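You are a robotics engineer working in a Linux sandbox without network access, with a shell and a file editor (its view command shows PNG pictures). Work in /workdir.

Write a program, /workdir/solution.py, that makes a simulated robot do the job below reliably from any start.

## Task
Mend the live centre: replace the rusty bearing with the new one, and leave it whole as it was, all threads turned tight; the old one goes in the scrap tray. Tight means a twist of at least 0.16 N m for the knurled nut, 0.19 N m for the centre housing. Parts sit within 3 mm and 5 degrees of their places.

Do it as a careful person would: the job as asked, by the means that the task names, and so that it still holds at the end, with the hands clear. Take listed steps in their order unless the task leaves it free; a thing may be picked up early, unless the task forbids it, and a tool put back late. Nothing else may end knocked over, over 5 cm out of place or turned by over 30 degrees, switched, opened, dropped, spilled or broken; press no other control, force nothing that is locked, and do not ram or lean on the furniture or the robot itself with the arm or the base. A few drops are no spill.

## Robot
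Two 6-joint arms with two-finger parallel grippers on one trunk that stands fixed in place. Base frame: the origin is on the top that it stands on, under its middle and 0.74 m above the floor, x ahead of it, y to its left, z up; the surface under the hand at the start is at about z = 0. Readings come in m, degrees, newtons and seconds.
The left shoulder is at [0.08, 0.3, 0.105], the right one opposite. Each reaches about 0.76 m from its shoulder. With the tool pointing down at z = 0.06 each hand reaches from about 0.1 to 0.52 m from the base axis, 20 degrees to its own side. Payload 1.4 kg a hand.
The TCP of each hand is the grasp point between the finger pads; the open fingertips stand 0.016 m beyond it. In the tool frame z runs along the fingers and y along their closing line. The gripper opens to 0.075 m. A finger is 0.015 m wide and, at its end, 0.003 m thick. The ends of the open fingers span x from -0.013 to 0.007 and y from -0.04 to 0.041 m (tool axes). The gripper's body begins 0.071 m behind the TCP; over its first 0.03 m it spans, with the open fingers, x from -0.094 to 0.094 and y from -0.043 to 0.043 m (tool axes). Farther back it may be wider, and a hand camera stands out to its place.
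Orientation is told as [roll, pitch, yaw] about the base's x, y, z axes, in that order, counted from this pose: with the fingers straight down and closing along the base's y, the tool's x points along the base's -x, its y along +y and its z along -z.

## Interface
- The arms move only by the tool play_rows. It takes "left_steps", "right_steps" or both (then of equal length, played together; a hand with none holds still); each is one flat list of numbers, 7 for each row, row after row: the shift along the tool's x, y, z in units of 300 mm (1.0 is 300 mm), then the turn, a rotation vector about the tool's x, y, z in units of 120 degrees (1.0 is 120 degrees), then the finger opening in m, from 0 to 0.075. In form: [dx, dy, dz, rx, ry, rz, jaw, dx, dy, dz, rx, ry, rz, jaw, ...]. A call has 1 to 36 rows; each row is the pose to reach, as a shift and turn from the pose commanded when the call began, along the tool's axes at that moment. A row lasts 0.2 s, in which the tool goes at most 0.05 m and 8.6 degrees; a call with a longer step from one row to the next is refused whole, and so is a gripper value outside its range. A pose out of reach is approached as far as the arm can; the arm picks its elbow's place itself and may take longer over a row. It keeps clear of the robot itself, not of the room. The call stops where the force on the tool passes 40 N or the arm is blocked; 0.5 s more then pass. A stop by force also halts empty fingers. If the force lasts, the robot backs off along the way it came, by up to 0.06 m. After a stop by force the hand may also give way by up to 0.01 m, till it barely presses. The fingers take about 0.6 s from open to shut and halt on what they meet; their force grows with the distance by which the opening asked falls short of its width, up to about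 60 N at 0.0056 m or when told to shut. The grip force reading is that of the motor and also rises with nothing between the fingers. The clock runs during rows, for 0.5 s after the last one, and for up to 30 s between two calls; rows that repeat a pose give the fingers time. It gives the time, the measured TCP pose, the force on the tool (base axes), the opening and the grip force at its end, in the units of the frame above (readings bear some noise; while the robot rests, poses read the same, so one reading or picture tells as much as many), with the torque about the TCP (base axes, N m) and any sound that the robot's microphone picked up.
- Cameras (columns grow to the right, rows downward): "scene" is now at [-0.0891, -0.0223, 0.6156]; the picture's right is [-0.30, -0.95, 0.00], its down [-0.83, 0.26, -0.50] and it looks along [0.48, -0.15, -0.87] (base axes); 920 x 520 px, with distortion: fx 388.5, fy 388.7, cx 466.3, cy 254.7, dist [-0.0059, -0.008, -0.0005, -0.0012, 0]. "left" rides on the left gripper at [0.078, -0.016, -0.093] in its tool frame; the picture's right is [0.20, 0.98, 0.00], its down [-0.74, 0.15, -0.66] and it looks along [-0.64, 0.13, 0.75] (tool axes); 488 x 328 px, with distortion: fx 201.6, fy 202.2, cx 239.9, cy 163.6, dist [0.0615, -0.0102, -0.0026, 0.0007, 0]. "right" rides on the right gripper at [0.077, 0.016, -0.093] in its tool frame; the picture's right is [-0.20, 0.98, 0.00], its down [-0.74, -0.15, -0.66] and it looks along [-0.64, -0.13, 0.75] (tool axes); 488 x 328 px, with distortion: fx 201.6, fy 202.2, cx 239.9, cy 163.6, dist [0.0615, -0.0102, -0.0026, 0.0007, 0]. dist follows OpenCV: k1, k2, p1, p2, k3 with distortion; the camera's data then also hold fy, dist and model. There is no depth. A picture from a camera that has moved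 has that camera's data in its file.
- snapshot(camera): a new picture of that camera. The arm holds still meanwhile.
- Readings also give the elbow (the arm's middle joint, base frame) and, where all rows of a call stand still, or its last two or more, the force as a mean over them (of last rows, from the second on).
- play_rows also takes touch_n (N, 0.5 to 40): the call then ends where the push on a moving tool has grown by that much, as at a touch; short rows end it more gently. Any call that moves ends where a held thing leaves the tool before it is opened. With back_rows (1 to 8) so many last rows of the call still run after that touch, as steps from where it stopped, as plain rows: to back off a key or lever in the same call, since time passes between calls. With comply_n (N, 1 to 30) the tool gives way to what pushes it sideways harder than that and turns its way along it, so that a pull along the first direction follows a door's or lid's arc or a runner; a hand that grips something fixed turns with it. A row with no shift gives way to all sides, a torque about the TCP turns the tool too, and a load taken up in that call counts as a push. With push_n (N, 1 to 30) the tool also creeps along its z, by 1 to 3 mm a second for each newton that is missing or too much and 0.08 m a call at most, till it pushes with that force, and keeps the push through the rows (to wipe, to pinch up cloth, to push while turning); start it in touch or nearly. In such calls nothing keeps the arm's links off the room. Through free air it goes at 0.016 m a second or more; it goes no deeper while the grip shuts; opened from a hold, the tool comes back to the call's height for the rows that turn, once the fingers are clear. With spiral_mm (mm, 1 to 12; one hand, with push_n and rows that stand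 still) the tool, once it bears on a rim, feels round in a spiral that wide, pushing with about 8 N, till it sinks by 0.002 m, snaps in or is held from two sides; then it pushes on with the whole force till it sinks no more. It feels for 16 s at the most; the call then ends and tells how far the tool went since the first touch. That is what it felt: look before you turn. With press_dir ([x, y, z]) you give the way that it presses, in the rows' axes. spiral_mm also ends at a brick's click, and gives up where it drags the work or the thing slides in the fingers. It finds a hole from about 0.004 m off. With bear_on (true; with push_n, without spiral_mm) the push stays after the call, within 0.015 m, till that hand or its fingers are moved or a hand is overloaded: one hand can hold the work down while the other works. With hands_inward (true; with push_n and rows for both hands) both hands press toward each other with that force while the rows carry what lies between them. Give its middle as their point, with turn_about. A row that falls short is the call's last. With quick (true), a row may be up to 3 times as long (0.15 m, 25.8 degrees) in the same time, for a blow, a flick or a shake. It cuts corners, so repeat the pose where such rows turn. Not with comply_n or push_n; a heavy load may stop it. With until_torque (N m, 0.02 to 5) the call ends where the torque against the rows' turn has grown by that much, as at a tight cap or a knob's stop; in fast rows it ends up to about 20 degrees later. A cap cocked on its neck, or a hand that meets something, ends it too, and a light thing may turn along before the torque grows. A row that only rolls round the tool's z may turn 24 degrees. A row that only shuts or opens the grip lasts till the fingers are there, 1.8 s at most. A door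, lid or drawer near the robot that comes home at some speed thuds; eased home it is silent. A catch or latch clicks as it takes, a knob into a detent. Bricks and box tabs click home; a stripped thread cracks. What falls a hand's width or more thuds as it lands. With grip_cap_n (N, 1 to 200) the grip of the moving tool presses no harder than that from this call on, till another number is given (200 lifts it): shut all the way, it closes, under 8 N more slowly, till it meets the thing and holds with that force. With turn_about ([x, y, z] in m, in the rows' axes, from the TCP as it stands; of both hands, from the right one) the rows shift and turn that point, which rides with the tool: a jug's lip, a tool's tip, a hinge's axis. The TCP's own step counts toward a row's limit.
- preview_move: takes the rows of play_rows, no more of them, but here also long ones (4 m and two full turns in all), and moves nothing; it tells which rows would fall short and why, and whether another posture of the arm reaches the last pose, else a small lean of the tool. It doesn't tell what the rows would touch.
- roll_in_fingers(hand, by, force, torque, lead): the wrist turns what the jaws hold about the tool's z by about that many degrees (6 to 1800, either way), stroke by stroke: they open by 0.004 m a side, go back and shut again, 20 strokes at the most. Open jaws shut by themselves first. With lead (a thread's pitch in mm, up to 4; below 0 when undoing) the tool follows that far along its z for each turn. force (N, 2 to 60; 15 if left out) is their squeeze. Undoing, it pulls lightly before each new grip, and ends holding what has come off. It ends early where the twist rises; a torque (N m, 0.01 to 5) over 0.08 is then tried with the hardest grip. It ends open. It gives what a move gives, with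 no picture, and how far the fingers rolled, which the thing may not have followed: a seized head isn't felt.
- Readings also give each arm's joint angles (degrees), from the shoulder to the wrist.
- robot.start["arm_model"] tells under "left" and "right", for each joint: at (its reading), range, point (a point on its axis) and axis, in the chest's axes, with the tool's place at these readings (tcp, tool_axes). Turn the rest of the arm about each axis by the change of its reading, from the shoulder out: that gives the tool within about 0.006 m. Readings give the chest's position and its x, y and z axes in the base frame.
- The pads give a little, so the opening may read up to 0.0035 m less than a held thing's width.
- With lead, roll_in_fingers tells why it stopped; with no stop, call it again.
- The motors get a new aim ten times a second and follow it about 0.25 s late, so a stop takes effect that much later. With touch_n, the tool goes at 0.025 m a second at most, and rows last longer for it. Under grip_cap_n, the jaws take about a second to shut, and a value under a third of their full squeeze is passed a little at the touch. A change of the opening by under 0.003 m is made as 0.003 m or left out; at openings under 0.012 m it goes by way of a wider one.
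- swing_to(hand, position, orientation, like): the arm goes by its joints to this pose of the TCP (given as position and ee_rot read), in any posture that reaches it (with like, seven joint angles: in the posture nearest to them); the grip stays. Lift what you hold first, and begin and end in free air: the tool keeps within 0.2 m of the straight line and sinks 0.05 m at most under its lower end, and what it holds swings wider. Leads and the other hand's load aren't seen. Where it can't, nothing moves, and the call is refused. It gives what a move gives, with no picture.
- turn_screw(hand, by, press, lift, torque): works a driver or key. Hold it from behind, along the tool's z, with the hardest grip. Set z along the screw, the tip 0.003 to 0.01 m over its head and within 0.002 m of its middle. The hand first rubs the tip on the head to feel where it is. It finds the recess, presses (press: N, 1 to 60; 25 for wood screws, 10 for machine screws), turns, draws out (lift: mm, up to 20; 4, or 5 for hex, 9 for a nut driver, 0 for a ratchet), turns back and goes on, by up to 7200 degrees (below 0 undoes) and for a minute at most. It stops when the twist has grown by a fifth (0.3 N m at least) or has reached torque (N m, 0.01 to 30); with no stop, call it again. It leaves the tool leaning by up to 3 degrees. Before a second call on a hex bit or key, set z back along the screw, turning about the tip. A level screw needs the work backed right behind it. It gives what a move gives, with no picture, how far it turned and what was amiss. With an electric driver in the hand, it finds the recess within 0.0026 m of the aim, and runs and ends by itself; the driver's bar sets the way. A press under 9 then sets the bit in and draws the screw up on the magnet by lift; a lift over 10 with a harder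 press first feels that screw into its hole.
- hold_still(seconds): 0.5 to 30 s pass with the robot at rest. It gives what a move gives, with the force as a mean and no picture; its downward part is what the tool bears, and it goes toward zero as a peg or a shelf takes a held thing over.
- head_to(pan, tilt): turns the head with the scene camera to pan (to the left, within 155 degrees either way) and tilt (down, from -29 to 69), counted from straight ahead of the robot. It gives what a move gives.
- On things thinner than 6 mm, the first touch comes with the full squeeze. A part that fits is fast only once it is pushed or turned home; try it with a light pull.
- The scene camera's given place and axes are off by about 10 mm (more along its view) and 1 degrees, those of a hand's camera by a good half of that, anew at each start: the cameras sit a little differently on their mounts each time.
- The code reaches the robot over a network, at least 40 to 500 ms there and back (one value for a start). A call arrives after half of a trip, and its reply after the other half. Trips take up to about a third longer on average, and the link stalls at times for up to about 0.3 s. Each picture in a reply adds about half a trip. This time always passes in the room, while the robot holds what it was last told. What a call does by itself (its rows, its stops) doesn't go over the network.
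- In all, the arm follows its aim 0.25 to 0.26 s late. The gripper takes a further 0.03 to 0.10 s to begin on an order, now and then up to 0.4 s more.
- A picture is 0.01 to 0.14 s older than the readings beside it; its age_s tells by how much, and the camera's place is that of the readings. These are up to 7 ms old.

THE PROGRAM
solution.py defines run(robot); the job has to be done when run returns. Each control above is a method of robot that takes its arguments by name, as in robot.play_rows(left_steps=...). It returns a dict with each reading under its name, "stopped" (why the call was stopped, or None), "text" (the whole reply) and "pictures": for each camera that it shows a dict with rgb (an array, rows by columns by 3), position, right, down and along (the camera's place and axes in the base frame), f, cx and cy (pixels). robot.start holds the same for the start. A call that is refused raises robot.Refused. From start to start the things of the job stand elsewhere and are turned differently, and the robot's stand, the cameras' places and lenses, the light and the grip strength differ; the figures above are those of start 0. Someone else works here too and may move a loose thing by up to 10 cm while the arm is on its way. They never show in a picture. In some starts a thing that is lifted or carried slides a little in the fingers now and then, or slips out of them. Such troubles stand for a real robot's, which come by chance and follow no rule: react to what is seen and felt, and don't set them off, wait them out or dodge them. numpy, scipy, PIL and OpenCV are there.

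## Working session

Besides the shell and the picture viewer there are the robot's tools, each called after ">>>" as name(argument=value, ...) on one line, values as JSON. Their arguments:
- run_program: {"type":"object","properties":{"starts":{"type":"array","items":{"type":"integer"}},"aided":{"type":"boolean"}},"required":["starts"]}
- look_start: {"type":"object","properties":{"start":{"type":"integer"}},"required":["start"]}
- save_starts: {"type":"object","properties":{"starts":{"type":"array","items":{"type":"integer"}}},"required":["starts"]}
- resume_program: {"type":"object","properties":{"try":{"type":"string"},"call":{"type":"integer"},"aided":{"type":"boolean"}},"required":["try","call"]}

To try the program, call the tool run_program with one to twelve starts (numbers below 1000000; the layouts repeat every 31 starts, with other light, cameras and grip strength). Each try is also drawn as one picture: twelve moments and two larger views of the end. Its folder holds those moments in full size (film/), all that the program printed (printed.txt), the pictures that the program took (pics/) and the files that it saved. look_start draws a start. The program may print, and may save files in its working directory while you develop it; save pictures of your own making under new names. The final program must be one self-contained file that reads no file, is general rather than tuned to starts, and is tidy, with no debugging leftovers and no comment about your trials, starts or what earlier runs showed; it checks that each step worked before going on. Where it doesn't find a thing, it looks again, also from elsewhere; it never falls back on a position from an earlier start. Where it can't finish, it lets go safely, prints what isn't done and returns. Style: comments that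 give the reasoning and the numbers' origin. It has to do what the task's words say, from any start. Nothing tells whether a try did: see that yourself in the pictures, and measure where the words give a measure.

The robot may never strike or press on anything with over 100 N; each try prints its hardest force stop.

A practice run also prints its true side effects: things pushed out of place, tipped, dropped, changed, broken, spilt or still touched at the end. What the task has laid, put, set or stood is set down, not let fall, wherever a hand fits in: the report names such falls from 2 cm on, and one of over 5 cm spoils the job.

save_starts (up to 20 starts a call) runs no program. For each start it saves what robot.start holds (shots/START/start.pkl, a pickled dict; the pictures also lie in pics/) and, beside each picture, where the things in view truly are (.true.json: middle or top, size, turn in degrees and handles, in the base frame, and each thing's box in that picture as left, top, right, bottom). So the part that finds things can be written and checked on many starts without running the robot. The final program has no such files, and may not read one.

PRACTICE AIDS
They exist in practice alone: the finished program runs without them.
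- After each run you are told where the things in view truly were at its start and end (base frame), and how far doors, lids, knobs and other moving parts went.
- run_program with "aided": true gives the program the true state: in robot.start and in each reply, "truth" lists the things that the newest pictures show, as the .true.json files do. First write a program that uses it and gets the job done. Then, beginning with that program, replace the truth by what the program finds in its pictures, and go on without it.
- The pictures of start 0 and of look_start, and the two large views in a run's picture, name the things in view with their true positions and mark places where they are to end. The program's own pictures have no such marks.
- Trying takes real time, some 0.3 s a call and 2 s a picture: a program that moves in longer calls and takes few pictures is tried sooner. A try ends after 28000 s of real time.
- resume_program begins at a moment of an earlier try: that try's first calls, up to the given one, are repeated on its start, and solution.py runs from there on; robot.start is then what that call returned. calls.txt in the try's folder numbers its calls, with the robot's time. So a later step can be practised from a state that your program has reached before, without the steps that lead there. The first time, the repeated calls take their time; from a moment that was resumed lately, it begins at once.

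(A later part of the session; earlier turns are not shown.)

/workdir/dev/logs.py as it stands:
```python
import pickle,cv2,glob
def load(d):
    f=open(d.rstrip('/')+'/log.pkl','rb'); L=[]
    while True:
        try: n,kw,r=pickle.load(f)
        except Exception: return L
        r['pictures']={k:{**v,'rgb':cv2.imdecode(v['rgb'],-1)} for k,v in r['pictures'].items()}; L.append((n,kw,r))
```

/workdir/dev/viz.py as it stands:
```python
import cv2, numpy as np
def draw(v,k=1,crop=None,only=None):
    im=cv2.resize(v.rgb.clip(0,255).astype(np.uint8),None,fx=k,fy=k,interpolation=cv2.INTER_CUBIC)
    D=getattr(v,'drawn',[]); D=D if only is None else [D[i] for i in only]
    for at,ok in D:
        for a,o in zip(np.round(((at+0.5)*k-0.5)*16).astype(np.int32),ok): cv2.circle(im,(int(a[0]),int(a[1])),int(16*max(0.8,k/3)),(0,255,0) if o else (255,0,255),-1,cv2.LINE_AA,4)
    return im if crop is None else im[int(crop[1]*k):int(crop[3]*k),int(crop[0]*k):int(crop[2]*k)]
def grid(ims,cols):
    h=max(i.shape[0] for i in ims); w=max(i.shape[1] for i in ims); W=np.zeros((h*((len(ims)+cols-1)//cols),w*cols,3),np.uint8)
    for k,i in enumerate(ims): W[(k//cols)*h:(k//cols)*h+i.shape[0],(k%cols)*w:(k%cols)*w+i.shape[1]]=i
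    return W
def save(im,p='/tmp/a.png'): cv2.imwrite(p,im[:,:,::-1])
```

```bash
cd /workdir; cat dev/hook.py; ls runs | tail -30; cat /tmp/w/sh.py; cat /tmp/w/snaps.py; nproc
```

```text
# ---- development harness
import pickle as _pk, time as _time, traceback as _tb, copy as _copy
np.set_printoptions(precision=2,suppress=True,linewidth=220)
_OUT=[None]; _LAST={'clock':0,'n':0,'truth':None,'pic':0}
def say(*a):
    if _OUT[0] is None: _OUT[0]=open('out.txt','w')
    print(*a,file=_OUT[0],flush=True)
_print=print
def print(*a,**k):
    _print(*a,**k)
    if 'file' not in k: say('PRINT',*a)
def _pack(r):
    r=dict(r); r['pictures']={k:{**v,'rgb':cv2.imencode('.png',v['rgb'])[1]} for k,v in (r.get('pictures') or {}).items()}; return r
def _unpack(r):
    r=dict(r); r['pictures']={k:{**v,'rgb':cv2.imdecode(v['rgb'],-1)} for k,v in r['pictures'].items()}; return r
def truth(name):
    for t in _LAST['truth'] or []:
        if name in t['name']: return t
_VIEWS=[]
def keep_view(v,name):
    flush_views(); _VIEWS.append((v,f"v{_LAST['n']:03d}_{name}.jpg"))
def flush_views():
    import os,sys; sys.path.insert(0,'/workdir/dev'); import viz
    os.makedirs('views',exist_ok=True)
    while _VIEWS:
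        v,n=_VIEWS.pop(); viz.save(viz.draw(v,2),'views/'+n)
def tint_of(view,shape,placed):
    px=view.pixels(apply(shape.facing(placed),shape.spots)); ok=view.shows(px)
    return 'tint '+str(np.median(view.sample(view.layers,px)[ok],0)[:3]) if ok.any() else ''
def check_held(arm):
    key={'knurled nut':'nut','green seal':'seal','red bearing':'red','distance ring':'distance','thrust race':'thrust','brass spacer':'brass'}.get(arm.held.name,arm.held.name); t=truth(key)
    if t:
        M=arm.tool@arm.grasp; c=M[:3,3]+M[:3,2]*arm.held.height/2; say('  held est-true mm',(c-t['centre'])*1000,'tilt est',round(np.degrees(np.arccos(M[2,2])),1),'true',t['tilt'])
class Logged:
    def __init__(s,robot,write=True):
        s.robot=robot; s.start=robot.start; s.Refused=robot.Refused; s.f=open('log.pkl','wb') if write else None; s.keep('start',{},robot.start); s.seen={}
    def keep(s,name,kw,r):
        if s.f: _pk.dump((name,kw,_pack(r)),s.f); s.f.flush()
        if r.get('truth'): _LAST['truth']=r['truth']
    def __getattr__(s,name):
        def call(**kw):
            try: r=getattr(s.robot,name)(**kw)
            except s.Refused as e:
                say('   REFUSED',name,str(e)[:300])
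                if s.f: _pk.dump((name,kw,{'refused':str(e),'pictures':{}}),s.f)
                raise
            s.keep(name,kw,r); _LAST['n']+=1; _LAST['clock']=r.get('clock',_LAST['clock'])
            extra=[l for l in r['text'].split('\n') if l and not l.startswith(('left_','right_','clock','chest','head pan','truth','right joints allow','left joints allow','stops so far'))]
            side='left' if 'left_steps' in kw or kw.get('hand')=='left' else 'right'
            if name=='snapshot': say(f"    #{_LAST['n']} snapshot {kw['camera']}")
            elif side+'_position' in r: say(f"    #{_LAST['n']} t={r['clock']} {name[:5]} {side[0]} n={len(kw.get(side+'_steps',[]))//7} p={(np.array(r[side+'_position'])*1000).round(1).tolist()} e={r[side+'_ee_rot']} F={r[side+'_contact_force']} Tz={r[side+'_ft_torque'][2]} o={r[side+'_opening']} g={r[side+'_grip_force']}",extra or '')
            for t in r.get('truth') or []:
                if 'centre' in t:
                    v=(t['centre'],t.get('tilt')); o=s.seen.get(t['name'])
                    if o is None or np.abs(np.subtract(o[0],v[0])).max()>0.0011 or abs((o[1] or 0)-(v[1] or 0))>1:
                        s.seen[t['name']]=v; say(f"        T {t['name']} {t['centre']} tilt {t.get('tilt')} z {t.get('foot_top_z')}")
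            return r
        return call
_run=run
def run(robot):
    t=_time.time(); c=_time.process_time()
    try: _run(Logged(robot))
    except Exception: say(_tb.format_exc()); raise
    finally: flush_views(); say('END sim',_LAST['clock'],'calls',_LAST['n'],'real',round(_time.time()-t),'cpu',round(_time.process_time()-c))
024_start9
025_start1
025_start22
026_start1
026_start14
026_start15
026_start25
026_start4
026_start9
027_start4
028_start14
028_start9
029_start12
029_start14
029_start22
029_start25
029_start5
029_start9
030_start62
030_start63
030_start64
030_start65
030_start67
030_start68
030_start69
030_start70
030_start72
030_start73
030_start75
030_start77
import re,sys,glob,numpy as np
np.set_printoptions(precision=1,suppress=True,linewidth=200)
def nums(s): return np.array([float(x) for x in re.findall(r'-?\d+\.?\d*(?:e-?\d+)?',s)])
for d in sys.argv[1:]:
    L=open(d+'/out.txt').read().split('\n')
    fx=[l for l in L[:30] if l.startswith('  fixture [') and 'shift' not in l][-1]
    fx=nums(fx.split('] [')[1])[:2]
    tr=nums([l for l in L if 'T knurled nut' in l or 'T centre housing' in l][0].split('[')[1])[:2]
    print(d,'fixture est-true',(fx-tr)*1000)
    M={}
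    for l in L:
        m=re.match(r'  mounted (.*?) \[(\d\.\d+):.* off \[(.*?)\]',l)
        if m and float(m[2])>0.5: M.setdefault(m[1],[]).append(np.r_[nums(m[3]),float(m[2])*100])
    for k,v in M.items(): print('    mounted',k,len(v),'median',np.median(v,0),'first',v[0],'sd',np.std(v,0))
    H={}; name=None
    for i,l in enumerate(L):
        m=re.match(r'  held (.*?) \[\d',l)
        if m: name=m[1]
        if l.startswith('  held est-true') and 'plumb' in L[i-1]:
            H.setdefault(name,[]).append(nums(l.split('[')[1].split(']')[0])-np.r_[(fx-tr)*1000,0])
    for k,v in H.items(): print('    held-true-fix',k,len(v),np.median(v,0),'sd',np.std(v,0))
"""snaps.py dir k1,k2,.. [x0 y0 x1 y1 scale cols]: crops of raw snapshots by call number"""
import sys; sys.path[:0]=['/workdir/dev']
from logs import load
import viz,cv2,numpy as np
L=[l for l in load(sys.argv[1]) if 'refused' not in l[2]]
a=[int(x) for x in sys.argv[3:]] or [130,60,350,260,2,4]
ims=[]
for k in map(int,sys.argv[2].split(',')):
    p=list(L[k][2]['pictures'].values())[0]['rgb'][a[1]:a[3],a[0]:a[2]]
    ims.append(cv2.putText(cv2.resize(p,None,fx=a[4],fy=a[4],interpolation=cv2.INTER_CUBIC),str(k),(3,14),0,.5,(255,0,0)))
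viz.save(viz.grid(ims,a[5]))
2
```

```bash
cd /workdir; grep -n "===\|trying\|Not done" runs/030_start69/out.txt | cut -c1-150 | head -120
```

```text
25:=== centre housing: park
77:=== centre housing: park
107:=== knurled nut: park
175:=== knurled nut: park
195:=== green seal: park
206:=== green seal: park
225:=== red bearing: park
237:=== red bearing: park
256:=== distance ring: park
268:=== distance ring: park
289:=== thrust race: park
300:=== thrust race: park
320:=== brass spacer: park
331:=== brass spacer: park
350:=== rusty bearing: scrap
366:=== rusty bearing: scrap
386:=== new bearing: mount
399:=== new bearing: mount
420:PRINT The new bearing did not go on; trying again.
458:=== new bearing: mount
462:=== brass spacer: mount
486:=== brass spacer: mount
514:PRINT The brass spacer did not go on; trying again.
544:PRINT The brass spacer did not go on; trying again.
582:=== brass spacer: mount
586:=== thrust race: mount
597:=== thrust race: mount
624:PRINT The thrust race did not go on; trying again.
648:PRINT The thrust race did not go on; trying again.
675:=== thrust race: mount
679:=== distance ring: mount
690:=== distance ring: mount
713:PRINT The distance ring did not go on; trying again.
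746:PRINT The distance ring did not go on; trying again.
774:PRINT The distance ring did not go on; trying again.
798:PRINT The distance ring did not go on; trying again.
819:PRINT The distance ring did not go on; trying again.
856:=== distance ring: mount
860:=== red bearing: mount
874:=== red bearing: mount
902:=== red bearing: mount
906:=== green seal: mount
917:=== green seal: mount
947:PRINT The green seal did not go on; trying again.
975:PRINT The green seal did not go on; trying again.
1003:PRINT The green seal did not go on; trying again.
1027:PRINT The green seal did not go on; trying again.
1053:PRINT The green seal did not go on; trying again.
1086:=== green seal: mount
1090:=== knurled nut: mount
1102:=== knurled nut: mount
1141:PRINT The knurled nut did not go on; trying again.
1166:PRINT The knurled nut did not go on; trying again.
1200:PRINT The knurled nut did not go on; trying again.
1233:PRINT The knurled nut did not go on; trying again.
1265:PRINT The knurled nut did not go on; trying again.
1297:PRINT The knurled nut did not go on; trying again.
1330:PRINT The knurled nut did not go on; trying again.
1355:PRINT The knurled nut did not go on; trying again.
1381:PRINT The knurled nut did not go on; trying again.
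1413:PRINT The knurled nut did not go on; trying again.
1432:=== knurled nut: mount
1444:=== knurled nut: mount
1471:PRINT The knurled nut did not go on; trying again.
1497:PRINT The knurled nut did not go on; trying again.
1517:PRINT The knurled nut did not go on; trying again.
1550:PRINT The knurled nut did not go on; trying again.
1581:PRINT The knurled nut did not go on; trying again.
1612:PRINT The knurled nut did not go on; trying again.
1648:=== knurled nut: mount
1657:PRINT Knurled nut: the fingers missed it; trying again.
1658:=== knurled nut: mount
1672:PRINT Knurled nut: the fingers missed it; trying again.
1673:=== knurled nut: mount
1687:PRINT Knurled nut: the fingers missed it; trying again.
1688:=== knurled nut: mount
1702:PRINT Knurled nut: the fingers missed it; trying again.
1703:=== knurled nut: mount
1718:PRINT Knurled nut: the fingers missed it; trying again.
1719:=== knurled nut: mount
1734:PRINT Knurled nut: the fingers missed it; trying again.
1735:=== knurled nut: mount
1749:PRINT Knurled nut: the fingers missed it; trying again.
1750:=== knurled nut: mount
1764:PRINT Knurled nut: the fingers missed it; trying again.
1765:=== knurled nut: mount
1779:PRINT Knurled nut: the fingers missed it; trying again.
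1780:=== knurled nut: mount
1794:PRINT Knurled nut: the fingers missed it; trying again.
1795:=== knurled nut: mount
1809:PRINT Knurled nut: the fingers missed it; trying again.
1810:=== knurled nut: mount
1824:PRINT Knurled nut: the fingers missed it; trying again.
1825:PRINT Not done: the knurled nut would not go where it belongs.
```

```bash
cd /workdir; sed -n 1,24p runs/030_start69/out.txt | cut -c1-220; sed -n 1090,1200p runs/030_start69/out.txt | cut -c1-200
```

```text
  fingers left [0.98: o0.98 c0.91 t1.00] [-0.0015, -0.0013, 0.0045, 0.0072, -0.0021, -0.0013]
  fingers right [1.00: o1.00 c0.97 t1.00] [0.0014, -0.0015, -0.0067, -0.0034, 0.0007, -0.006]
  feet [1.00: o1.00 c0.91 t1.00] [-0.0004, -0.0005, -0.0014, -0.0011, -0.0051, -0.0138]
  fixture [1.00: o1.00 c1.00 t0.80] [0.2127, -0.1557, -0.0005, 44.8687] 
  leaflet [1.00: o1.00 c0.92 t0.86] [0.3237, 0.0579, 0.002, -27.7187]
    #1 t=2.6 swing l n=0 p=[300.5, 240.0, 124.8] e=[-1.3, 0.1, -0.9] F=[0.6, -0.1, -1.5] Tz=0.04 o=0.0749 g=0.2 
        T new bearing [0.144, -0.199, 0.006] tilt 0 z [0.0, 0.011]
        T centre housing [0.212, -0.156, 0.124] tilt 0 z [0.046, 0.202]
        T scrap tray [0.453, -0.382, 0.013] tilt 0 z [0.0, 0.025]
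        T leaflet [0.332, 0.076, 0.133] tilt 0 z [0.0, 0.265]
    #2 t=6.0 play_ l n=13 p=[268.2, 247.9, 410.4] e=[-0.6, -64.8, -13.8] F=[-0.3, -1.8, 2.2] Tz=0.05 o=0.0401 g=0.1 
    #3 t=6.9 swing r n=0 p=[399.1, -292.2, 122.5] e=[1.1, 0.6, -0.3] F=[-0.3, 0.5, -0.1] Tz=-0.05 o=0.0749 g=0.0 
    #4 t=9.6 play_ r n=9 p=[278.7, -296.2, 412.5] e=[-0.8, -66.0, 1.5] F=[-0.4, 1.6, -1.1] Tz=-0.09 o=0.0401 g=0.1 
    #5 t=11.0 head_ r n=0 p=[280.0, -296.1, 414.2] e=[-1.0, -66.5, 1.9] F=[0.0, 0.0, -1.4] Tz=-0.01 o=0.0401 g=0.1 
    #6 snapshot scene
  feet [1.00: o1.00 c0.93 t1.00] [-0.0006, -0.0015, -0.0003, -0.0026, -0.005, -0.0141]
  fixture [1.00: o1.00 c1.00 t0.80] [0.2127, -0.1557, -0.0005, 44.9191] 
  leaflet [1.00: o1.00 c0.87 t0.86] [0.3237, 0.0579, 0.0016, -27.6756]
  tray [1.00: o1.00 c0.94 t0.94] [0.4511, -0.3823, 0.0005, 137.1082]
  spy new bearing [1.00: o1.00 c0.92 t0.96] [0.1444, -0.1993, 0.0002, 0.0] tint [-0.12 -0.75 -0.13]
  stance yaw_rel -10 tilt 10 room 33
    #7 t=15.1 play_ r n=8 p=[138.4, -205.4, 169.3] e=[0.2, -10.3, 33.8] F=[0.7, -1.7, 0.9] Tz=-0.03 o=0.0401 g=0.2 
    #8 snapshot right
  fixture [0.95: o0.95 c0.98 t0.97]  [ 0.27  0.79  0.57  3.14 -0.17 -2.48 15.45 -1.89  3.66 -0.19 -0.7 ] shift [  6.38 -12.09   1.84   2.67  -3.67]
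=== knurled nut: mount
  stance yaw_rel 0 tilt 0 room 30
    #433 t=668.4 play_ r n=9 p=[133.5, -29.8, 46.1] e=[1.4, -4.0, 67.9] F=[-0.6, 0.1, 0.8] Tz=0.02 o=0.0478 g=0.1 
    #434 snapshot right
  loose knurled nut [0.91: o0.91 c0.96 t0.91] [0.1504, -0.0489, -0.0019, 0.0] off [ 1.05 -3.05 -1.65] tint [-1.18 -0.32 -0.08]
    #435 t=670.2 play_ r n=5 p=[142.1, -32.8, 22.9] e=[0.6, -4.6, 68.3] F=[-0.4, -0.1, 1.1] Tz=-0.05 o=0.0478 g=0.0 
    #436 t=671.5 play_ r n=3 p=[138.2, -30.5, 23.3] e=[1.0, -4.8, 68.4] F=[0.3, -1.8, -0.4] Tz=0.04 o=0.0478 g=0.1 
    #437 t=672.9 play_ r n=4 p=[137.0, -29.8, 19.4] e=[1.1, -5.0, 68.4] F=[1.1, 0.3, 12.9] Tz=0.0 o=0.0475 g=0.0 
  touch: over 4.2 depth 5 side [0.39 0.98]
    #438 t=675.1 play_ r n=3 p=[135.1, -29.4, 19.6] e=[1.5, -4.9, 68.4] F=[1.1, 0.6, 6.3] Tz=-0.04 o=0.029 g=34.0 
    #439 t=676.3 play_ r n=3 p=[135.7, -28.4, 49.4] e=[0.9, -4.9, 68.4] F=[0.5, 0.3, -1.5] Tz=0.05 o=0.029 g=34.5 
        T knurled nut [0.147, -0.047, 0.035] tilt 0 z [0.029, 0.041]
=== knurled nut: mount
  stance yaw_rel 0 tilt 0 room 61
    #440 t=678.6 play_ r n=7 p=[208.8, -150.3, 157.9] e=[0.5, -6.4, 40.8] F=[0.7, 2.0, 1.0] Tz=0.04 o=0.029 g=33.7 
        T knurled nut [0.21, -0.163, 0.146] tilt 2 z [0.139, 0.152]
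    #441 t=679.8 play_ r n=3 p=[208.2, -145.4, 151.0] e=[0.9, -6.1, 41.0] F=[0.4, -0.3, 0.4] Tz=0.0 o=0.029 g=34.2 
        T knurled nut [0.211, -0.16, 0.14] tilt 2 z [0.133, 0.146]
    #442 snapshot right
  fixture [1.00: o1.00 c1.00 t0.98]  [ 0.05  0.87  0.42  3.14 -0.28 -2.53 16.21 -1.31  2.76 -0.3  -0.74] shift [0.19 0.03 0.25 0.12 0.08]
  held knurled nut [0.96: o0.96 c1.00 t0.72] [0.0009, -0.0006, -0.0026, 0.0006, 0.022, -0.0] tint [-1.54 -0.3  -0.07]
  grasp [-0.64 -0.62 21.08] level at 1.7
  held est-true mm [ 4.17  1.94 -2.71] tilt est 0.7 true 2
  stance yaw_rel 0 tilt 0 room 61
    #443 t=681.2 play_ r n=3 p=[203.5, -148.2, 157.8] e=[0.9, -6.6, 40.6] F=[0.3, -0.7, -2.8] Tz=0.02 o=0.029 g=33.8 
        T knurled nut [0.206, -0.162, 0.145] tilt 2 z [0.138, 0.152]
    #444 snapshot right
  fixture [0.99: o0.99 c1.00 t0.98]  [ 0.07  0.92  0.5   3.11 -0.33 -2.46 16.21 -1.28  2.67 -0.3  -0.75] shift [-0.28  0.13 -0.57 -0.05 -0.1 ]
  held knurled nut [0.96: o0.96 c0.99 t0.75] [0.0008, -0.0006, -0.0024, 0.0007, 0.0238, -0.0] tint [-1.52 -0.3  -0.08]
  grasp [-0.55 -0.57 20.91] level at 1.8
  held est-true mm [ 4.64  1.93 -1.8 ] tilt est 0.9 true 2
  plumb miss [0.55 3.15] over 11.2
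    #445 t=683.1 play_ r n=5 p=[203.8, -146.2, 158.2] e=[1.4, -7.0, 40.6] F=[0.7, -0.3, -1.7] Tz=0.04 o=0.029 g=34.1 
        T knurled nut [0.206, -0.159, 0.146] tilt 3 z [0.139, 0.152]
  plumb miss [ 0.61 -0.59] over 10.9
    #446 t=684.7 play_ r n=5 p=[204.4, -145.8, 158.8] e=[1.4, -7.1, 40.6] F=[-0.2, -1.3, -1.7] Tz=0.05 o=0.029 g=34.0 
  plumb miss [ 0.11 -0.75] over 11.4
    #447 t=686.3 play_ r n=5 p=[205.4, -146.3, 158.9] e=[0.9, -7.3, 40.6] F=[0.5, 0.7, -2.4] Tz=0.01 o=0.029 g=34.3 
        T knurled nut [0.208, -0.159, 0.146] tilt 3 z [0.139, 0.153]
  plumb miss [-1.53 -0.41] over 11.6
    #448 t=687.9 play_ r n=5 p=[204.0, -147.1, 159.3] e=[1.3, -6.9, 40.5] F=[0.1, 0.2, -0.2] Tz=-0.01 o=0.029 g=33.8 
        T knurled nut [0.206, -0.16, 0.147] tilt 3 z [0.14, 0.153]
  plumb miss [0.33 0.4 ] over 12.2
  held est-true mm [ 4.69  2.44 -2.83] tilt est 1.0 true 3
    #449 t=689.5 play_ r n=5 p=[205.4, -145.5, 141.8] e=[0.7, -0.8, 40.7] F=[-1.8, -2.1, 2.3] Tz=0.02 o=0.029 g=33.7 
        T knurled nut [0.208, -0.159, 0.132] tilt 3 z [0.124, 0.139]
  dipped to [-2.11 -2.2  -3.43]
    #450 t=691.1 play_ r n=5 p=[209.1, -148.5, 142.8] e=[3.6, -0.2, -4.0] F=[0.4, 0.4, 3.2] Tz=0.04 o=0.029 g=34.0 
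    #451 t=692.1 play_ r n=2 p=[207.8, -148.2, 147.5] e=[2.4, 0.2, -3.8] F=[-1.9, -1.2, -2.4] Tz=0.05 o=0.029 g=34.1 
        T knurled nut [0.207, -0.158, 0.136] tilt 3 z [0.129, 0.143]
  pull: rose 5.0
PRINT The knurled nut did not go on; trying again.
    #452 t=693.9 play_ r n=6 p=[204.7, -144.7, 157.6] e=[0.1, -4.1, 50.5] F=[0.2, -0.5, -2.0] Tz=-0.02 o=0.029 g=33.8 
        T knurled nut [0.208, -0.158, 0.146] tilt 0 z [0.14, 0.152]
  stance yaw_rel 0 tilt 0 room 61
    #453 t=695.1 play_ r n=3 p=[208.0, -147.2, 156.5] e=[0.7, -7.1, 40.5] F=[1.6, 1.5, 0.8] Tz=0.06 o=0.029 g=34.0 
        T knurled nut [0.209, -0.16, 0.144] tilt 3 z [0.137, 0.151]
    #454 snapshot right
  fixture [0.97: o0.97 c1.00 t0.99]  [ 0.08  0.89  0.45  3.07 -0.38 -2.5  16.23 -1.29  2.66 -0.3  -0.75] shift [0.13 0.31 0.25 0.06 0.11]
  held knurled nut [0.91: o0.91 c0.99 t0.72] [0.0007, -0.0005, -0.0024, 0.0003, 0.0214, -0.0] tint [-1.57 -0.32 -0.08]
  grasp [-0.47 -0.51 20.91] level at 1.7
  held est-true mm [ 4.29  2.52 -1.96] tilt est 1.4 true 3
  plumb miss [-1.98  0.67] over 10.0
    #455 t=697.0 play_ r n=5 p=[204.3, -147.9, 156.6] e=[1.4, -6.4, 40.3] F=[1.4, 2.3, 0.7] Tz=0.04 o=0.029 g=34.4 
        T knurled nut [0.206, -0.16, 0.144] tilt 2 z [0.138, 0.151]
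  plumb miss [1.33 0.24] over 9.9
    #456 t=698.6 play_ r n=5 p=[205.2, -147.0, 156.4] e=[1.3, -6.7, 40.3] F=[1.3, 0.8, 0.9] Tz=0.01 o=0.029 g=34.3 
  plumb miss [ 0.19 -0.52] over 9.8
  held est-true mm [ 4.23  2.71 -2.21] tilt est 1.1 true 3
    #457 t=700.2 play_ r n=5 p=[206.6, -147.0, 141.2] e=[0.7, -1.6, 40.3] F=[-0.8, -0.3, 7.3] Tz=0.03 o=0.029 g=33.7 
        T knurled nut [0.208, -0.159, 0.131] tilt 2 z [0.125, 0.138]
  dipped to [-1.11 -2.   -3.73]
    #458 t=701.8 play_ r n=5 p=[210.0, -148.6, 142.9] e=[3.5, -1.2, -4.1] F=[1.6, 1.2, 4.3] Tz=0.05 o=0.029 g=34.1 
    #459 t=702.8 play_ r n=2 p=[209.4, -147.6, 147.7] e=[2.3, -0.8, -3.8] F=[-0.9, -2.2, -2.2] Tz=0.03 o=0.029 g=34.0 
        T knurled nut [0.209, -0.158, 0.137] tilt 2 z [0.13, 0.143]
  pull: rose 5.2
PRINT The knurled nut did not go on; trying again.
    #460 t=704.6 play_ r n=6 p=[205.6, -145.2, 158.2] e=[-0.1, -4.2, 50.4] F=[0.3, 0.4, -1.8] Tz=-0.06 o=0.029 g=33.6 
        T knurled nut [0.209, -0.159, 0.146] tilt 0 z [0.14, 0.152]
  stance yaw_rel 0 tilt 0 room 61
    #461 t=705.9 play_ r n=3 p=[208.4, -146.3, 156.4] e=[0.6, -7.0, 40.5] F=[1.0, 2.0, 1.5] Tz=0.05 o=0.029 g=34.3 
        T knurled nut [0.21, -0.159, 0.144] tilt 3 z [0.137, 0.151]
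    #462 snapshot right
  fixture [1.00: o1.00 c0.99 t0.99]  [ 0.06  0.92  0.48  3.05 -0.27 -2.48 16.24 -1.3   2.64 -0.3  -0.75] shift [ 0.27 -0.26 -0.23 -0.05 -0.04]
  held knurled nut [0.96: o0.96 c0.99 t0.70] [0.0009, -0.0006, -0.0026, 0.0004, 0.0207, -0.0] tint [-1.61 -0.33 -0.07]
  grasp [-0.71 -0.58 21.11] level at 1.6
  held est-true mm [ 4.16  2.6  -2.63] tilt est 1.3 true 3
  plumb miss [-1.27 -0.29] over 9.4
    #463 t=707.7 play_ r n=5 p=[205.7, -148.1, 156.2] e=[0.7, -6.3, 40.1] F=[1.2, 2.3, 0.7] Tz=0.04 o=0.029 g=34.7 
        T knurled nut [0.208, -0.16, 0.144] tilt 3 z [0.137, 0.151]
  plumb miss [0.87 0.8 ] over 9.4
    #464 t=709.3 play_ r n=5 p=[205.5, -148.3, 155.2] e=[1.0, -6.3, 40.0] F=[0.5, 1.7, 0.3] Tz=0.01 o=0.029 g=33.9 
  plumb miss [1.21 1.25] over 8.2
    #465 t=710.9 play_ r n=5 p=[205.6, -148.0, 155.2] e=[1.0, -6.3, 39.9] F=[1.6, 1.7, -1.1] Tz=0.03 o=0.029 g=34.3 
  plumb miss [0.98 1.  ] over 8.2
    #466 t=712.6 play_ r n=5 p=[207.1, -146.0, 154.9] e=[1.2, -6.9, 39.9] F=[1.4, 2.2, -0.6] Tz=0.04 o=0.029 g=33.8 
        T knurled nut [0.209, -0.158, 0.142] tilt 3 z [0.135, 0.15]
  plumb miss [-0.69 -1.16] over 7.8
    #467 t=714.3 play_ r n=5 p=[207.0, -147.4, 154.9] e=[0.8, -6.6, 39.9] F=[0.9, 1.3, 0.3] Tz=0.02 o=0.029 g=34.2 
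        T knurled nut [0.209, -0.16, 0.143] tilt 3 z [0.136, 0.15]
  plumb miss [-0.4   0.36] over 7.9
  held est-true mm [ 4.55  3.15 -3.12] tilt est 1.1 true 3
    #468 t=715.9 play_ r n=5 p=[208.0, -146.9, 141.3] e=[0.4, -2.4, 39.8] F=[-0.6, -1.1, 5.5] Tz=0.03 o=0.029 g=34.2 
        T knurled nut [0.21, -0.159, 0.131] tilt 1 z [0.125, 0.137]
  dipped to [ 0.88 -2.2  -4.47]
    #469 t=717.5 play_ r n=5 p=[211.4, -147.4, 143.0] e=[3.9, -1.7, -4.2] F=[2.6, 0.2, 4.3] Tz=0.03 o=0.029 g=34.4 
        T knurled nut [0.209, -0.157, 0.131] tilt 2 z [0.125, 0.138]
    #470 t=718.5 play_ r n=2 p=[210.7, -147.3, 148.7] e=[2.8, -1.5, -4.3] F=[-1.3, -2.0, -4.1] Tz=-0.03 o=0.029 g=33.9 
        T knurled nut [0.21, -0.157, 0.137] tilt 1 z [0.131, 0.143]
  pull: rose 6.2
PRINT The knurled nut did not go on; trying again.
```

```bash
cd /workdir; sed -n 1590,1672p runs/030_start69/out.txt | cut -c1-200
```

```text
  grasp [-3.06 -0.52 20.83] level at 0.7
  held est-true mm [ 4.03  2.57 -1.95] tilt est 2.2 true 5
  plumb miss [0.88 0.61] over 10.1
    #602 t=902.2 play_ r n=5 p=[204.8, -150.6, 156.4] e=[0.7, -6.5, 40.2] F=[1.5, 2.7, 1.3] Tz=0.02 o=0.0283 g=32.3 
  plumb miss [0.95 1.77] over 10.0
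    #603 t=903.8 play_ r n=5 p=[203.3, -150.9, 156.6] e=[1.0, -6.3, 40.2] F=[0.8, 1.4, -0.3] Tz=0.02 o=0.0283 g=32.6 
        T knurled nut [0.207, -0.161, 0.144] tilt 4 z [0.137, 0.152]
  plumb miss [2.38 2.25] over 10.2
    #604 t=905.4 play_ r n=5 p=[206.0, -147.8, 156.3] e=[1.1, -7.3, 40.1] F=[2.0, 1.1, 0.4] Tz=0.01 o=0.0283 g=32.8 
        T knurled nut [0.21, -0.158, 0.144] tilt 5 z [0.136, 0.152]
  plumb miss [-0.53 -1.15] over 9.7
    #605 t=907.1 play_ r n=5 p=[205.7, -148.9, 156.4] e=[0.9, -7.0, 40.1] F=[0.8, 1.0, 0.5] Tz=0.03 o=0.0283 g=32.6 
  plumb miss [ 0.13 -0.03] over 9.6
  held est-true mm [ 4.84  2.22 -2.39] tilt est 2.3 true 5
    #606 t=908.7 play_ r n=5 p=[207.2, -148.2, 141.3] e=[0.4, -2.6, 40.1] F=[0.5, -0.6, 5.4] Tz=-0.01 o=0.0283 g=32.7 
        T knurled nut [0.211, -0.159, 0.131] tilt 1 z [0.125, 0.137]
  dipped to [ 1.93 -1.6  -4.13]
    #607 t=910.3 play_ r n=5 p=[209.0, -150.7, 142.7] e=[3.4, -1.7, -4.2] F=[2.0, 0.9, 3.6] Tz=0.03 o=0.0283 g=33.0 
        T knurled nut [0.209, -0.161, 0.131] tilt 1 z [0.125, 0.137]
    #608 t=911.3 play_ r n=2 p=[206.4, -151.6, 148.4] e=[2.5, -1.2, -4.3] F=[-1.6, -2.7, -2.1] Tz=-0.03 o=0.0283 g=32.5 
        T knurled nut [0.208, -0.162, 0.137] tilt 1 z [0.131, 0.143]
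  pull: rose 5.9
PRINT The knurled nut did not go on; trying again.
    #609 t=913.1 play_ r n=6 p=[203.4, -148.2, 157.6] e=[0.1, -4.3, 50.4] F=[0.9, 0.2, -0.9] Tz=-0.01 o=0.0283 g=32.6 
        T knurled nut [0.208, -0.16, 0.146] tilt 2 z [0.139, 0.152]
  stance yaw_rel 0 tilt 0 room 60
    #610 t=914.4 play_ r n=3 p=[205.8, -148.9, 156.6] e=[0.7, -7.1, 40.5] F=[1.0, 1.7, 1.7] Tz=0.06 o=0.0283 g=32.2 
        T knurled nut [0.209, -0.16, 0.145] tilt 5 z [0.137, 0.152]
    #611 snapshot right
  fixture [1.00: o1.00 c1.00 t0.98]  [ 0.05  0.9   0.51  3.04 -0.3  -2.51 16.27 -1.29  2.76 -0.31 -0.76] shift [-0.07 -0.03 -0.    0.07  0.01]
  held knurled nut [1.00: o1.00 c0.96 t0.70] [0.0001, -0.0006, -0.0029, 0.0008, 0.0136, -0.0] tint [-1.5  -0.33 -0.05]
  grasp [-3.16 -0.59 20.92] level at 0.5
  held est-true mm [ 4.21  1.73 -2.7 ] tilt est 2.4 true 5
  plumb miss [-1.18  2.9 ] over 10.3
    #612 t=916.3 play_ r n=5 p=[202.0, -148.5, 155.6] e=[1.6, -6.4, 40.4] F=[1.1, 1.1, 0.8] Tz=0.0 o=0.0283 g=32.2 
        T knurled nut [0.206, -0.159, 0.143] tilt 5 z [0.136, 0.151]
  plumb miss [2.47 1.88] over 8.8
    #613 t=917.9 play_ r n=5 p=[203.7, -146.9, 154.7] e=[1.8, -7.0, 40.2] F=[1.4, 1.9, 0.2] Tz=0.02 o=0.0283 g=32.5 
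        T knurled nut [0.207, -0.157, 0.142] tilt 5 z [0.135, 0.15]
  plumb miss [0.75 0.42] over 7.9
    #614 t=919.5 play_ r n=5 p=[205.1, -146.0, 154.6] e=[1.7, -7.4, 40.1] F=[1.3, 1.9, 1.0] Tz=0.0 o=0.0283 g=31.9 
  plumb miss [-0.77 -0.58] over 7.7
    #615 t=921.2 play_ r n=5 p=[205.5, -146.7, 154.4] e=[1.4, -7.3, 40.1] F=[2.1, 0.5, 0.0] Tz=0.01 o=0.0283 g=32.3 
        T knurled nut [0.209, -0.157, 0.142] tilt 6 z [0.134, 0.15]
  plumb miss [-1.33  0.19] over 7.6
    #616 t=922.8 play_ r n=5 p=[203.9, -146.5, 154.6] e=[1.8, -7.1, 40.1] F=[0.3, 0.8, -0.2] Tz=0.05 o=0.0283 g=31.8 
        T knurled nut [0.207, -0.157, 0.142] tilt 5 z [0.135, 0.15]
  plumb miss [0.32 0.26] over 7.5
  held est-true mm [ 5.18  2.63 -2.46] tilt est 2.7 true 5
    #617 t=924.4 play_ r n=5 p=[204.8, -146.4, 141.5] e=[1.6, -3.0, 40.2] F=[-1.0, 0.0, 3.5] Tz=0.01 o=0.0283 g=32.4 
        T knurled nut [0.208, -0.157, 0.131] tilt 2 z [0.125, 0.137]
  dipped to [-0.52  0.25 -4.26]
    #618 t=926.0 play_ r n=5 p=[206.5, -148.4, 142.7] e=[4.0, -2.2, -4.1] F=[0.9, 0.2, 4.8] Tz=0.05 o=0.0283 g=32.5 
    #619 t=927.0 play_ r n=2 p=[205.2, -149.5, 146.2] e=[2.5, -1.7, -4.1] F=[-1.2, -2.5, -2.8] Tz=0.02 o=0.0283 g=32.4 
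        T knurled nut [0.207, -0.16, 0.135] tilt 1 z [0.128, 0.141]
  pull: rose 4.0
    #620 t=928.4 play_ r n=3 p=[206.0, -151.5, 146.9] e=[3.1, -2.2, -4.4] F=[2.3, 2.0, 0.5] Tz=-0.03 o=0.0434 g=0.0 ['heard: thud']
        T knurled nut [0.125, -0.297, 0.006] tilt 180 z [0.0, 0.012]
=== knurled nut: mount
  swing (np.int64(245), np.int64(-120), np.int64(125), 0)
    #621 t=930.4 play_ r n=7 p=[207.6, -143.7, 139.3] e=[0.5, -3.7, 40.9] F=[-2.0, -2.0, -0.8] Tz=-0.03 o=0.0504 g=0.1 
    #622 snapshot right
  fixture [1.00: o1.00 c0.99 t0.98]  [ 0.05  0.83  0.44  3.12 -0.36 -2.49 16.3  -1.22  2.8  -0.3  -0.76] shift [-0.15  0.17  0.61 -0.02  0.07]
  swing (np.int64(245), np.int64(-120), np.int64(125), 0)
    #623 t=933.0 play_ r n=9 p=[205.2, -148.1, 145.0] e=[-4.5, 0.9, 165.1] F=[0.2, 2.8, 1.6] Tz=-0.01 o=0.0475 g=0.2 
  wound off [-0.91 -1.56  1.61]
    #624 t=935.4 play_ r n=3 p=[204.4, -144.9, 142.7] e=[-3.8, 0.9, 165.5] F=[0.5, -2.3, 0.1] Tz=0.09 o=0.0115 g=33.3 
PRINT Knurled nut: the fingers missed it; trying again.
=== knurled nut: mount
    #625 t=937.0 play_ r n=3 p=[204.0, -145.0, 145.1] e=[-4.9, 1.3, 165.4] F=[1.2, 1.3, 1.9] Tz=0.04 o=0.0547 g=0.0 
    #626 t=938.0 play_ r n=2 p=[203.2, -144.5, 160.1] e=[-3.9, 1.1, 165.7] F=[0.6, -2.0, -0.9] Tz=0.05 o=0.0547 g=0.1 
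    #627 t=939.1 head_ r n=0 p=[202.4, -146.2, 159.6] e=[-3.3, 1.0, 165.6] F=[0.1, -1.6, -1.4] Tz=0.05 o=0.0547 g=0.0 
    #628 snapshot scene
  feet [1.00: o1.00 c0.93 t1.00] [-0.0005, -0.0015, -0.0003, -0.0025, -0.0051, -0.0139]
  swing (np.int64(245), np.int64(-120), np.int64(125), 0)
    #629 t=942.7 play_ r n=13 p=[207.7, -144.0, 137.6] e=[0.8, -3.5, 40.6] F=[-0.2, -0.2, 2.4] Tz=0.01 o=0.0547 g=0.1 
    #630 snapshot right
  fixture [1.00: o1.00 c1.00 t0.98]  [ 0.02  0.81  0.43  3.1  -0.27 -2.53 16.35 -1.17  2.78 -0.3  -0.76] shift [ 0.39 -0.19  0.06  0.01  0.05]
  swing (np.int64(245), np.int64(-120), np.int64(125), 0)
    #631 t=945.5 play_ r n=9 p=[205.6, -149.2, 144.9] e=[-4.4, 0.7, 165.3] F=[0.3, 2.5, 1.2] Tz=-0.04 o=0.0478 g=0.1 
  wound off [ 0.04 -2.7   1.72]
    #632 t=947.9 play_ r n=3 p=[204.7, -145.2, 143.6] e=[-3.9, 0.6, 165.6] F=[-0.4, -2.3, -0.1] Tz=0.05 o=0.0115 g=33.5 
PRINT Knurled nut: the fingers missed it; trying again.
```

```bash
cd /workdir; ls; ls tries 2>/dev/null | tail -15; grep -h "pull: rose" runs/030_*/out.txt | awk '{print $3}' | sort -n | tr '\n' ' '
```

```text
dev
pics
runs
shots
solution.py
start0
0.1 0.2 0.4 0.4 0.4 0.5 0.6 0.6 0.6 4.0 4.5 4.5 4.6 4.8 5.0 5.0 5.1 5.1 5.2 5.3 5.4 5.4 5.5 5.5 5.6 5.8 5.9 5.9 6.0 6.2 6.2 6.2 6.6 6.6 
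```

```bash
cd /workdir; for d in runs/030_*; do echo "== $d"; grep -n "PRINT\|heard" $d/out.txt | cut -c1-60,150-260 | grep -v "is tight\|did not go on" | head -12; done
```

```text
== runs/030_start62
138:PRINT Centre housing: it came down on something; trying 
689:    #315 t=514.4 play_ r n=8 p=[188.8, -103.7, 180.8] e=6 (right hand): the held thing left the tool; the commanded pose is now the measured one']
691:PRINT Red bearing: the red bearing slipped out; trying a
708:PRINT Looking for the red bearing.
1070:PRINT The live centre is mended.
== runs/030_start63
949:PRINT The live centre is mended.
== runs/030_start64
903:PRINT The live centre is mended.
== runs/030_start65
408:PRINT Rusty bearing: the rusty bearing slipped out; tryi
417:PRINT Rusty bearing: the hand has no room there; trying 
425:PRINT Rusty bearing: the hand has no room there; trying 
433:PRINT Rusty bearing: the hand has no room there; trying 
441:PRINT Rusty bearing: the hand has no room there; trying 
449:PRINT Rusty bearing: the hand has no room there; trying 
457:PRINT Rusty bearing: the hand has no room there; trying 
465:PRINT Rusty bearing: the hand has no room there; trying 
473:PRINT Rusty bearing: the hand has no room there; trying 
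481:PRINT Rusty bearing: the hand has no room there; trying 
489:PRINT Rusty bearing: the hand has no room there; trying 
497:PRINT Rusty bearing: the hand has no room there; trying 
== runs/030_start67
649:PRINT Looking for the green seal.
965:PRINT The live centre is mended.
== runs/030_start68
74:PRINT Centre housing: it slid in the fingers; trying agai
84:PRINT Centre housing: the centre housing slipped out; try
97:PRINT Looking for the centre housing.
137:PRINT Centre housing: the centre housing is not to be fo
151:PRINT Looking for the centre housing.
191:PRINT Centre housing: the centre housing is not to be fo
203:PRINT Looking for the centre housing.
241:PRINT Centre housing: the centre housing is not to be fo
252:PRINT Centre housing: the arm was stopped on its way; tr
265:PRINT Looking for the centre housing.
301:PRINT Centre housing: the centre housing is not to be fo
312:PRINT Centre housing: the arm was stopped on its way; tr
== runs/030_start69
468:PRINT Looking for the brass spacer.
1646:    #620 t=928.4 play_ r n=3 p=[206.0, -151.5, 146.9] e
1657:PRINT Knurled nut: the fingers missed it; trying again.
1672:PRINT Knurled nut: the fingers missed it; trying again.
1687:PRINT Knurled nut: the fingers missed it; trying again.
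1702:PRINT Knurled nut: the fingers missed it; trying again.
1718:PRINT Knurled nut: the fingers missed it; trying again.
1734:PRINT Knurled nut: the fingers missed it; trying again.
1749:PRINT Knurled nut: the fingers missed it; trying again.
1764:PRINT Knurled nut: the fingers missed it; trying again.
1779:PRINT Knurled nut: the fingers missed it; trying again.
1794:PRINT Knurled nut: the fingers missed it; trying again.
== runs/030_start70
856:PRINT Centre housing: the centre housing slipped out; tr
968:PRINT The live centre is mended.
== runs/030_start72
2143:PRINT The live centre is mended.
== runs/030_start73
493:PRINT Looking for the brass spacer.
1012:PRINT The live centre is mended.
== runs/030_start75
1157:PRINT The live centre is mended.
== runs/030_start77
353:PRINT Brass spacer: the brass spacer slipped out; trying
591:    #277 t=460.1 play_ r n=8 p=[158.1, -17.8, 177.8] e=[w 5 (right hand): the held thing left the tool; the commanded pose is now the measured one']
593:PRINT Thrust race: the thrust race slipped out; trying a
604:PRINT Looking for the thrust race.
722:PRINT Red bearing: the red bearing slipped out; trying a
815:PRINT Looking for the knurled nut.
943:PRINT Centre housing: the centre housing slipped out; tr
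954:PRINT Looking for the centre housing.
1086:PRINT The live centre is mended.
```

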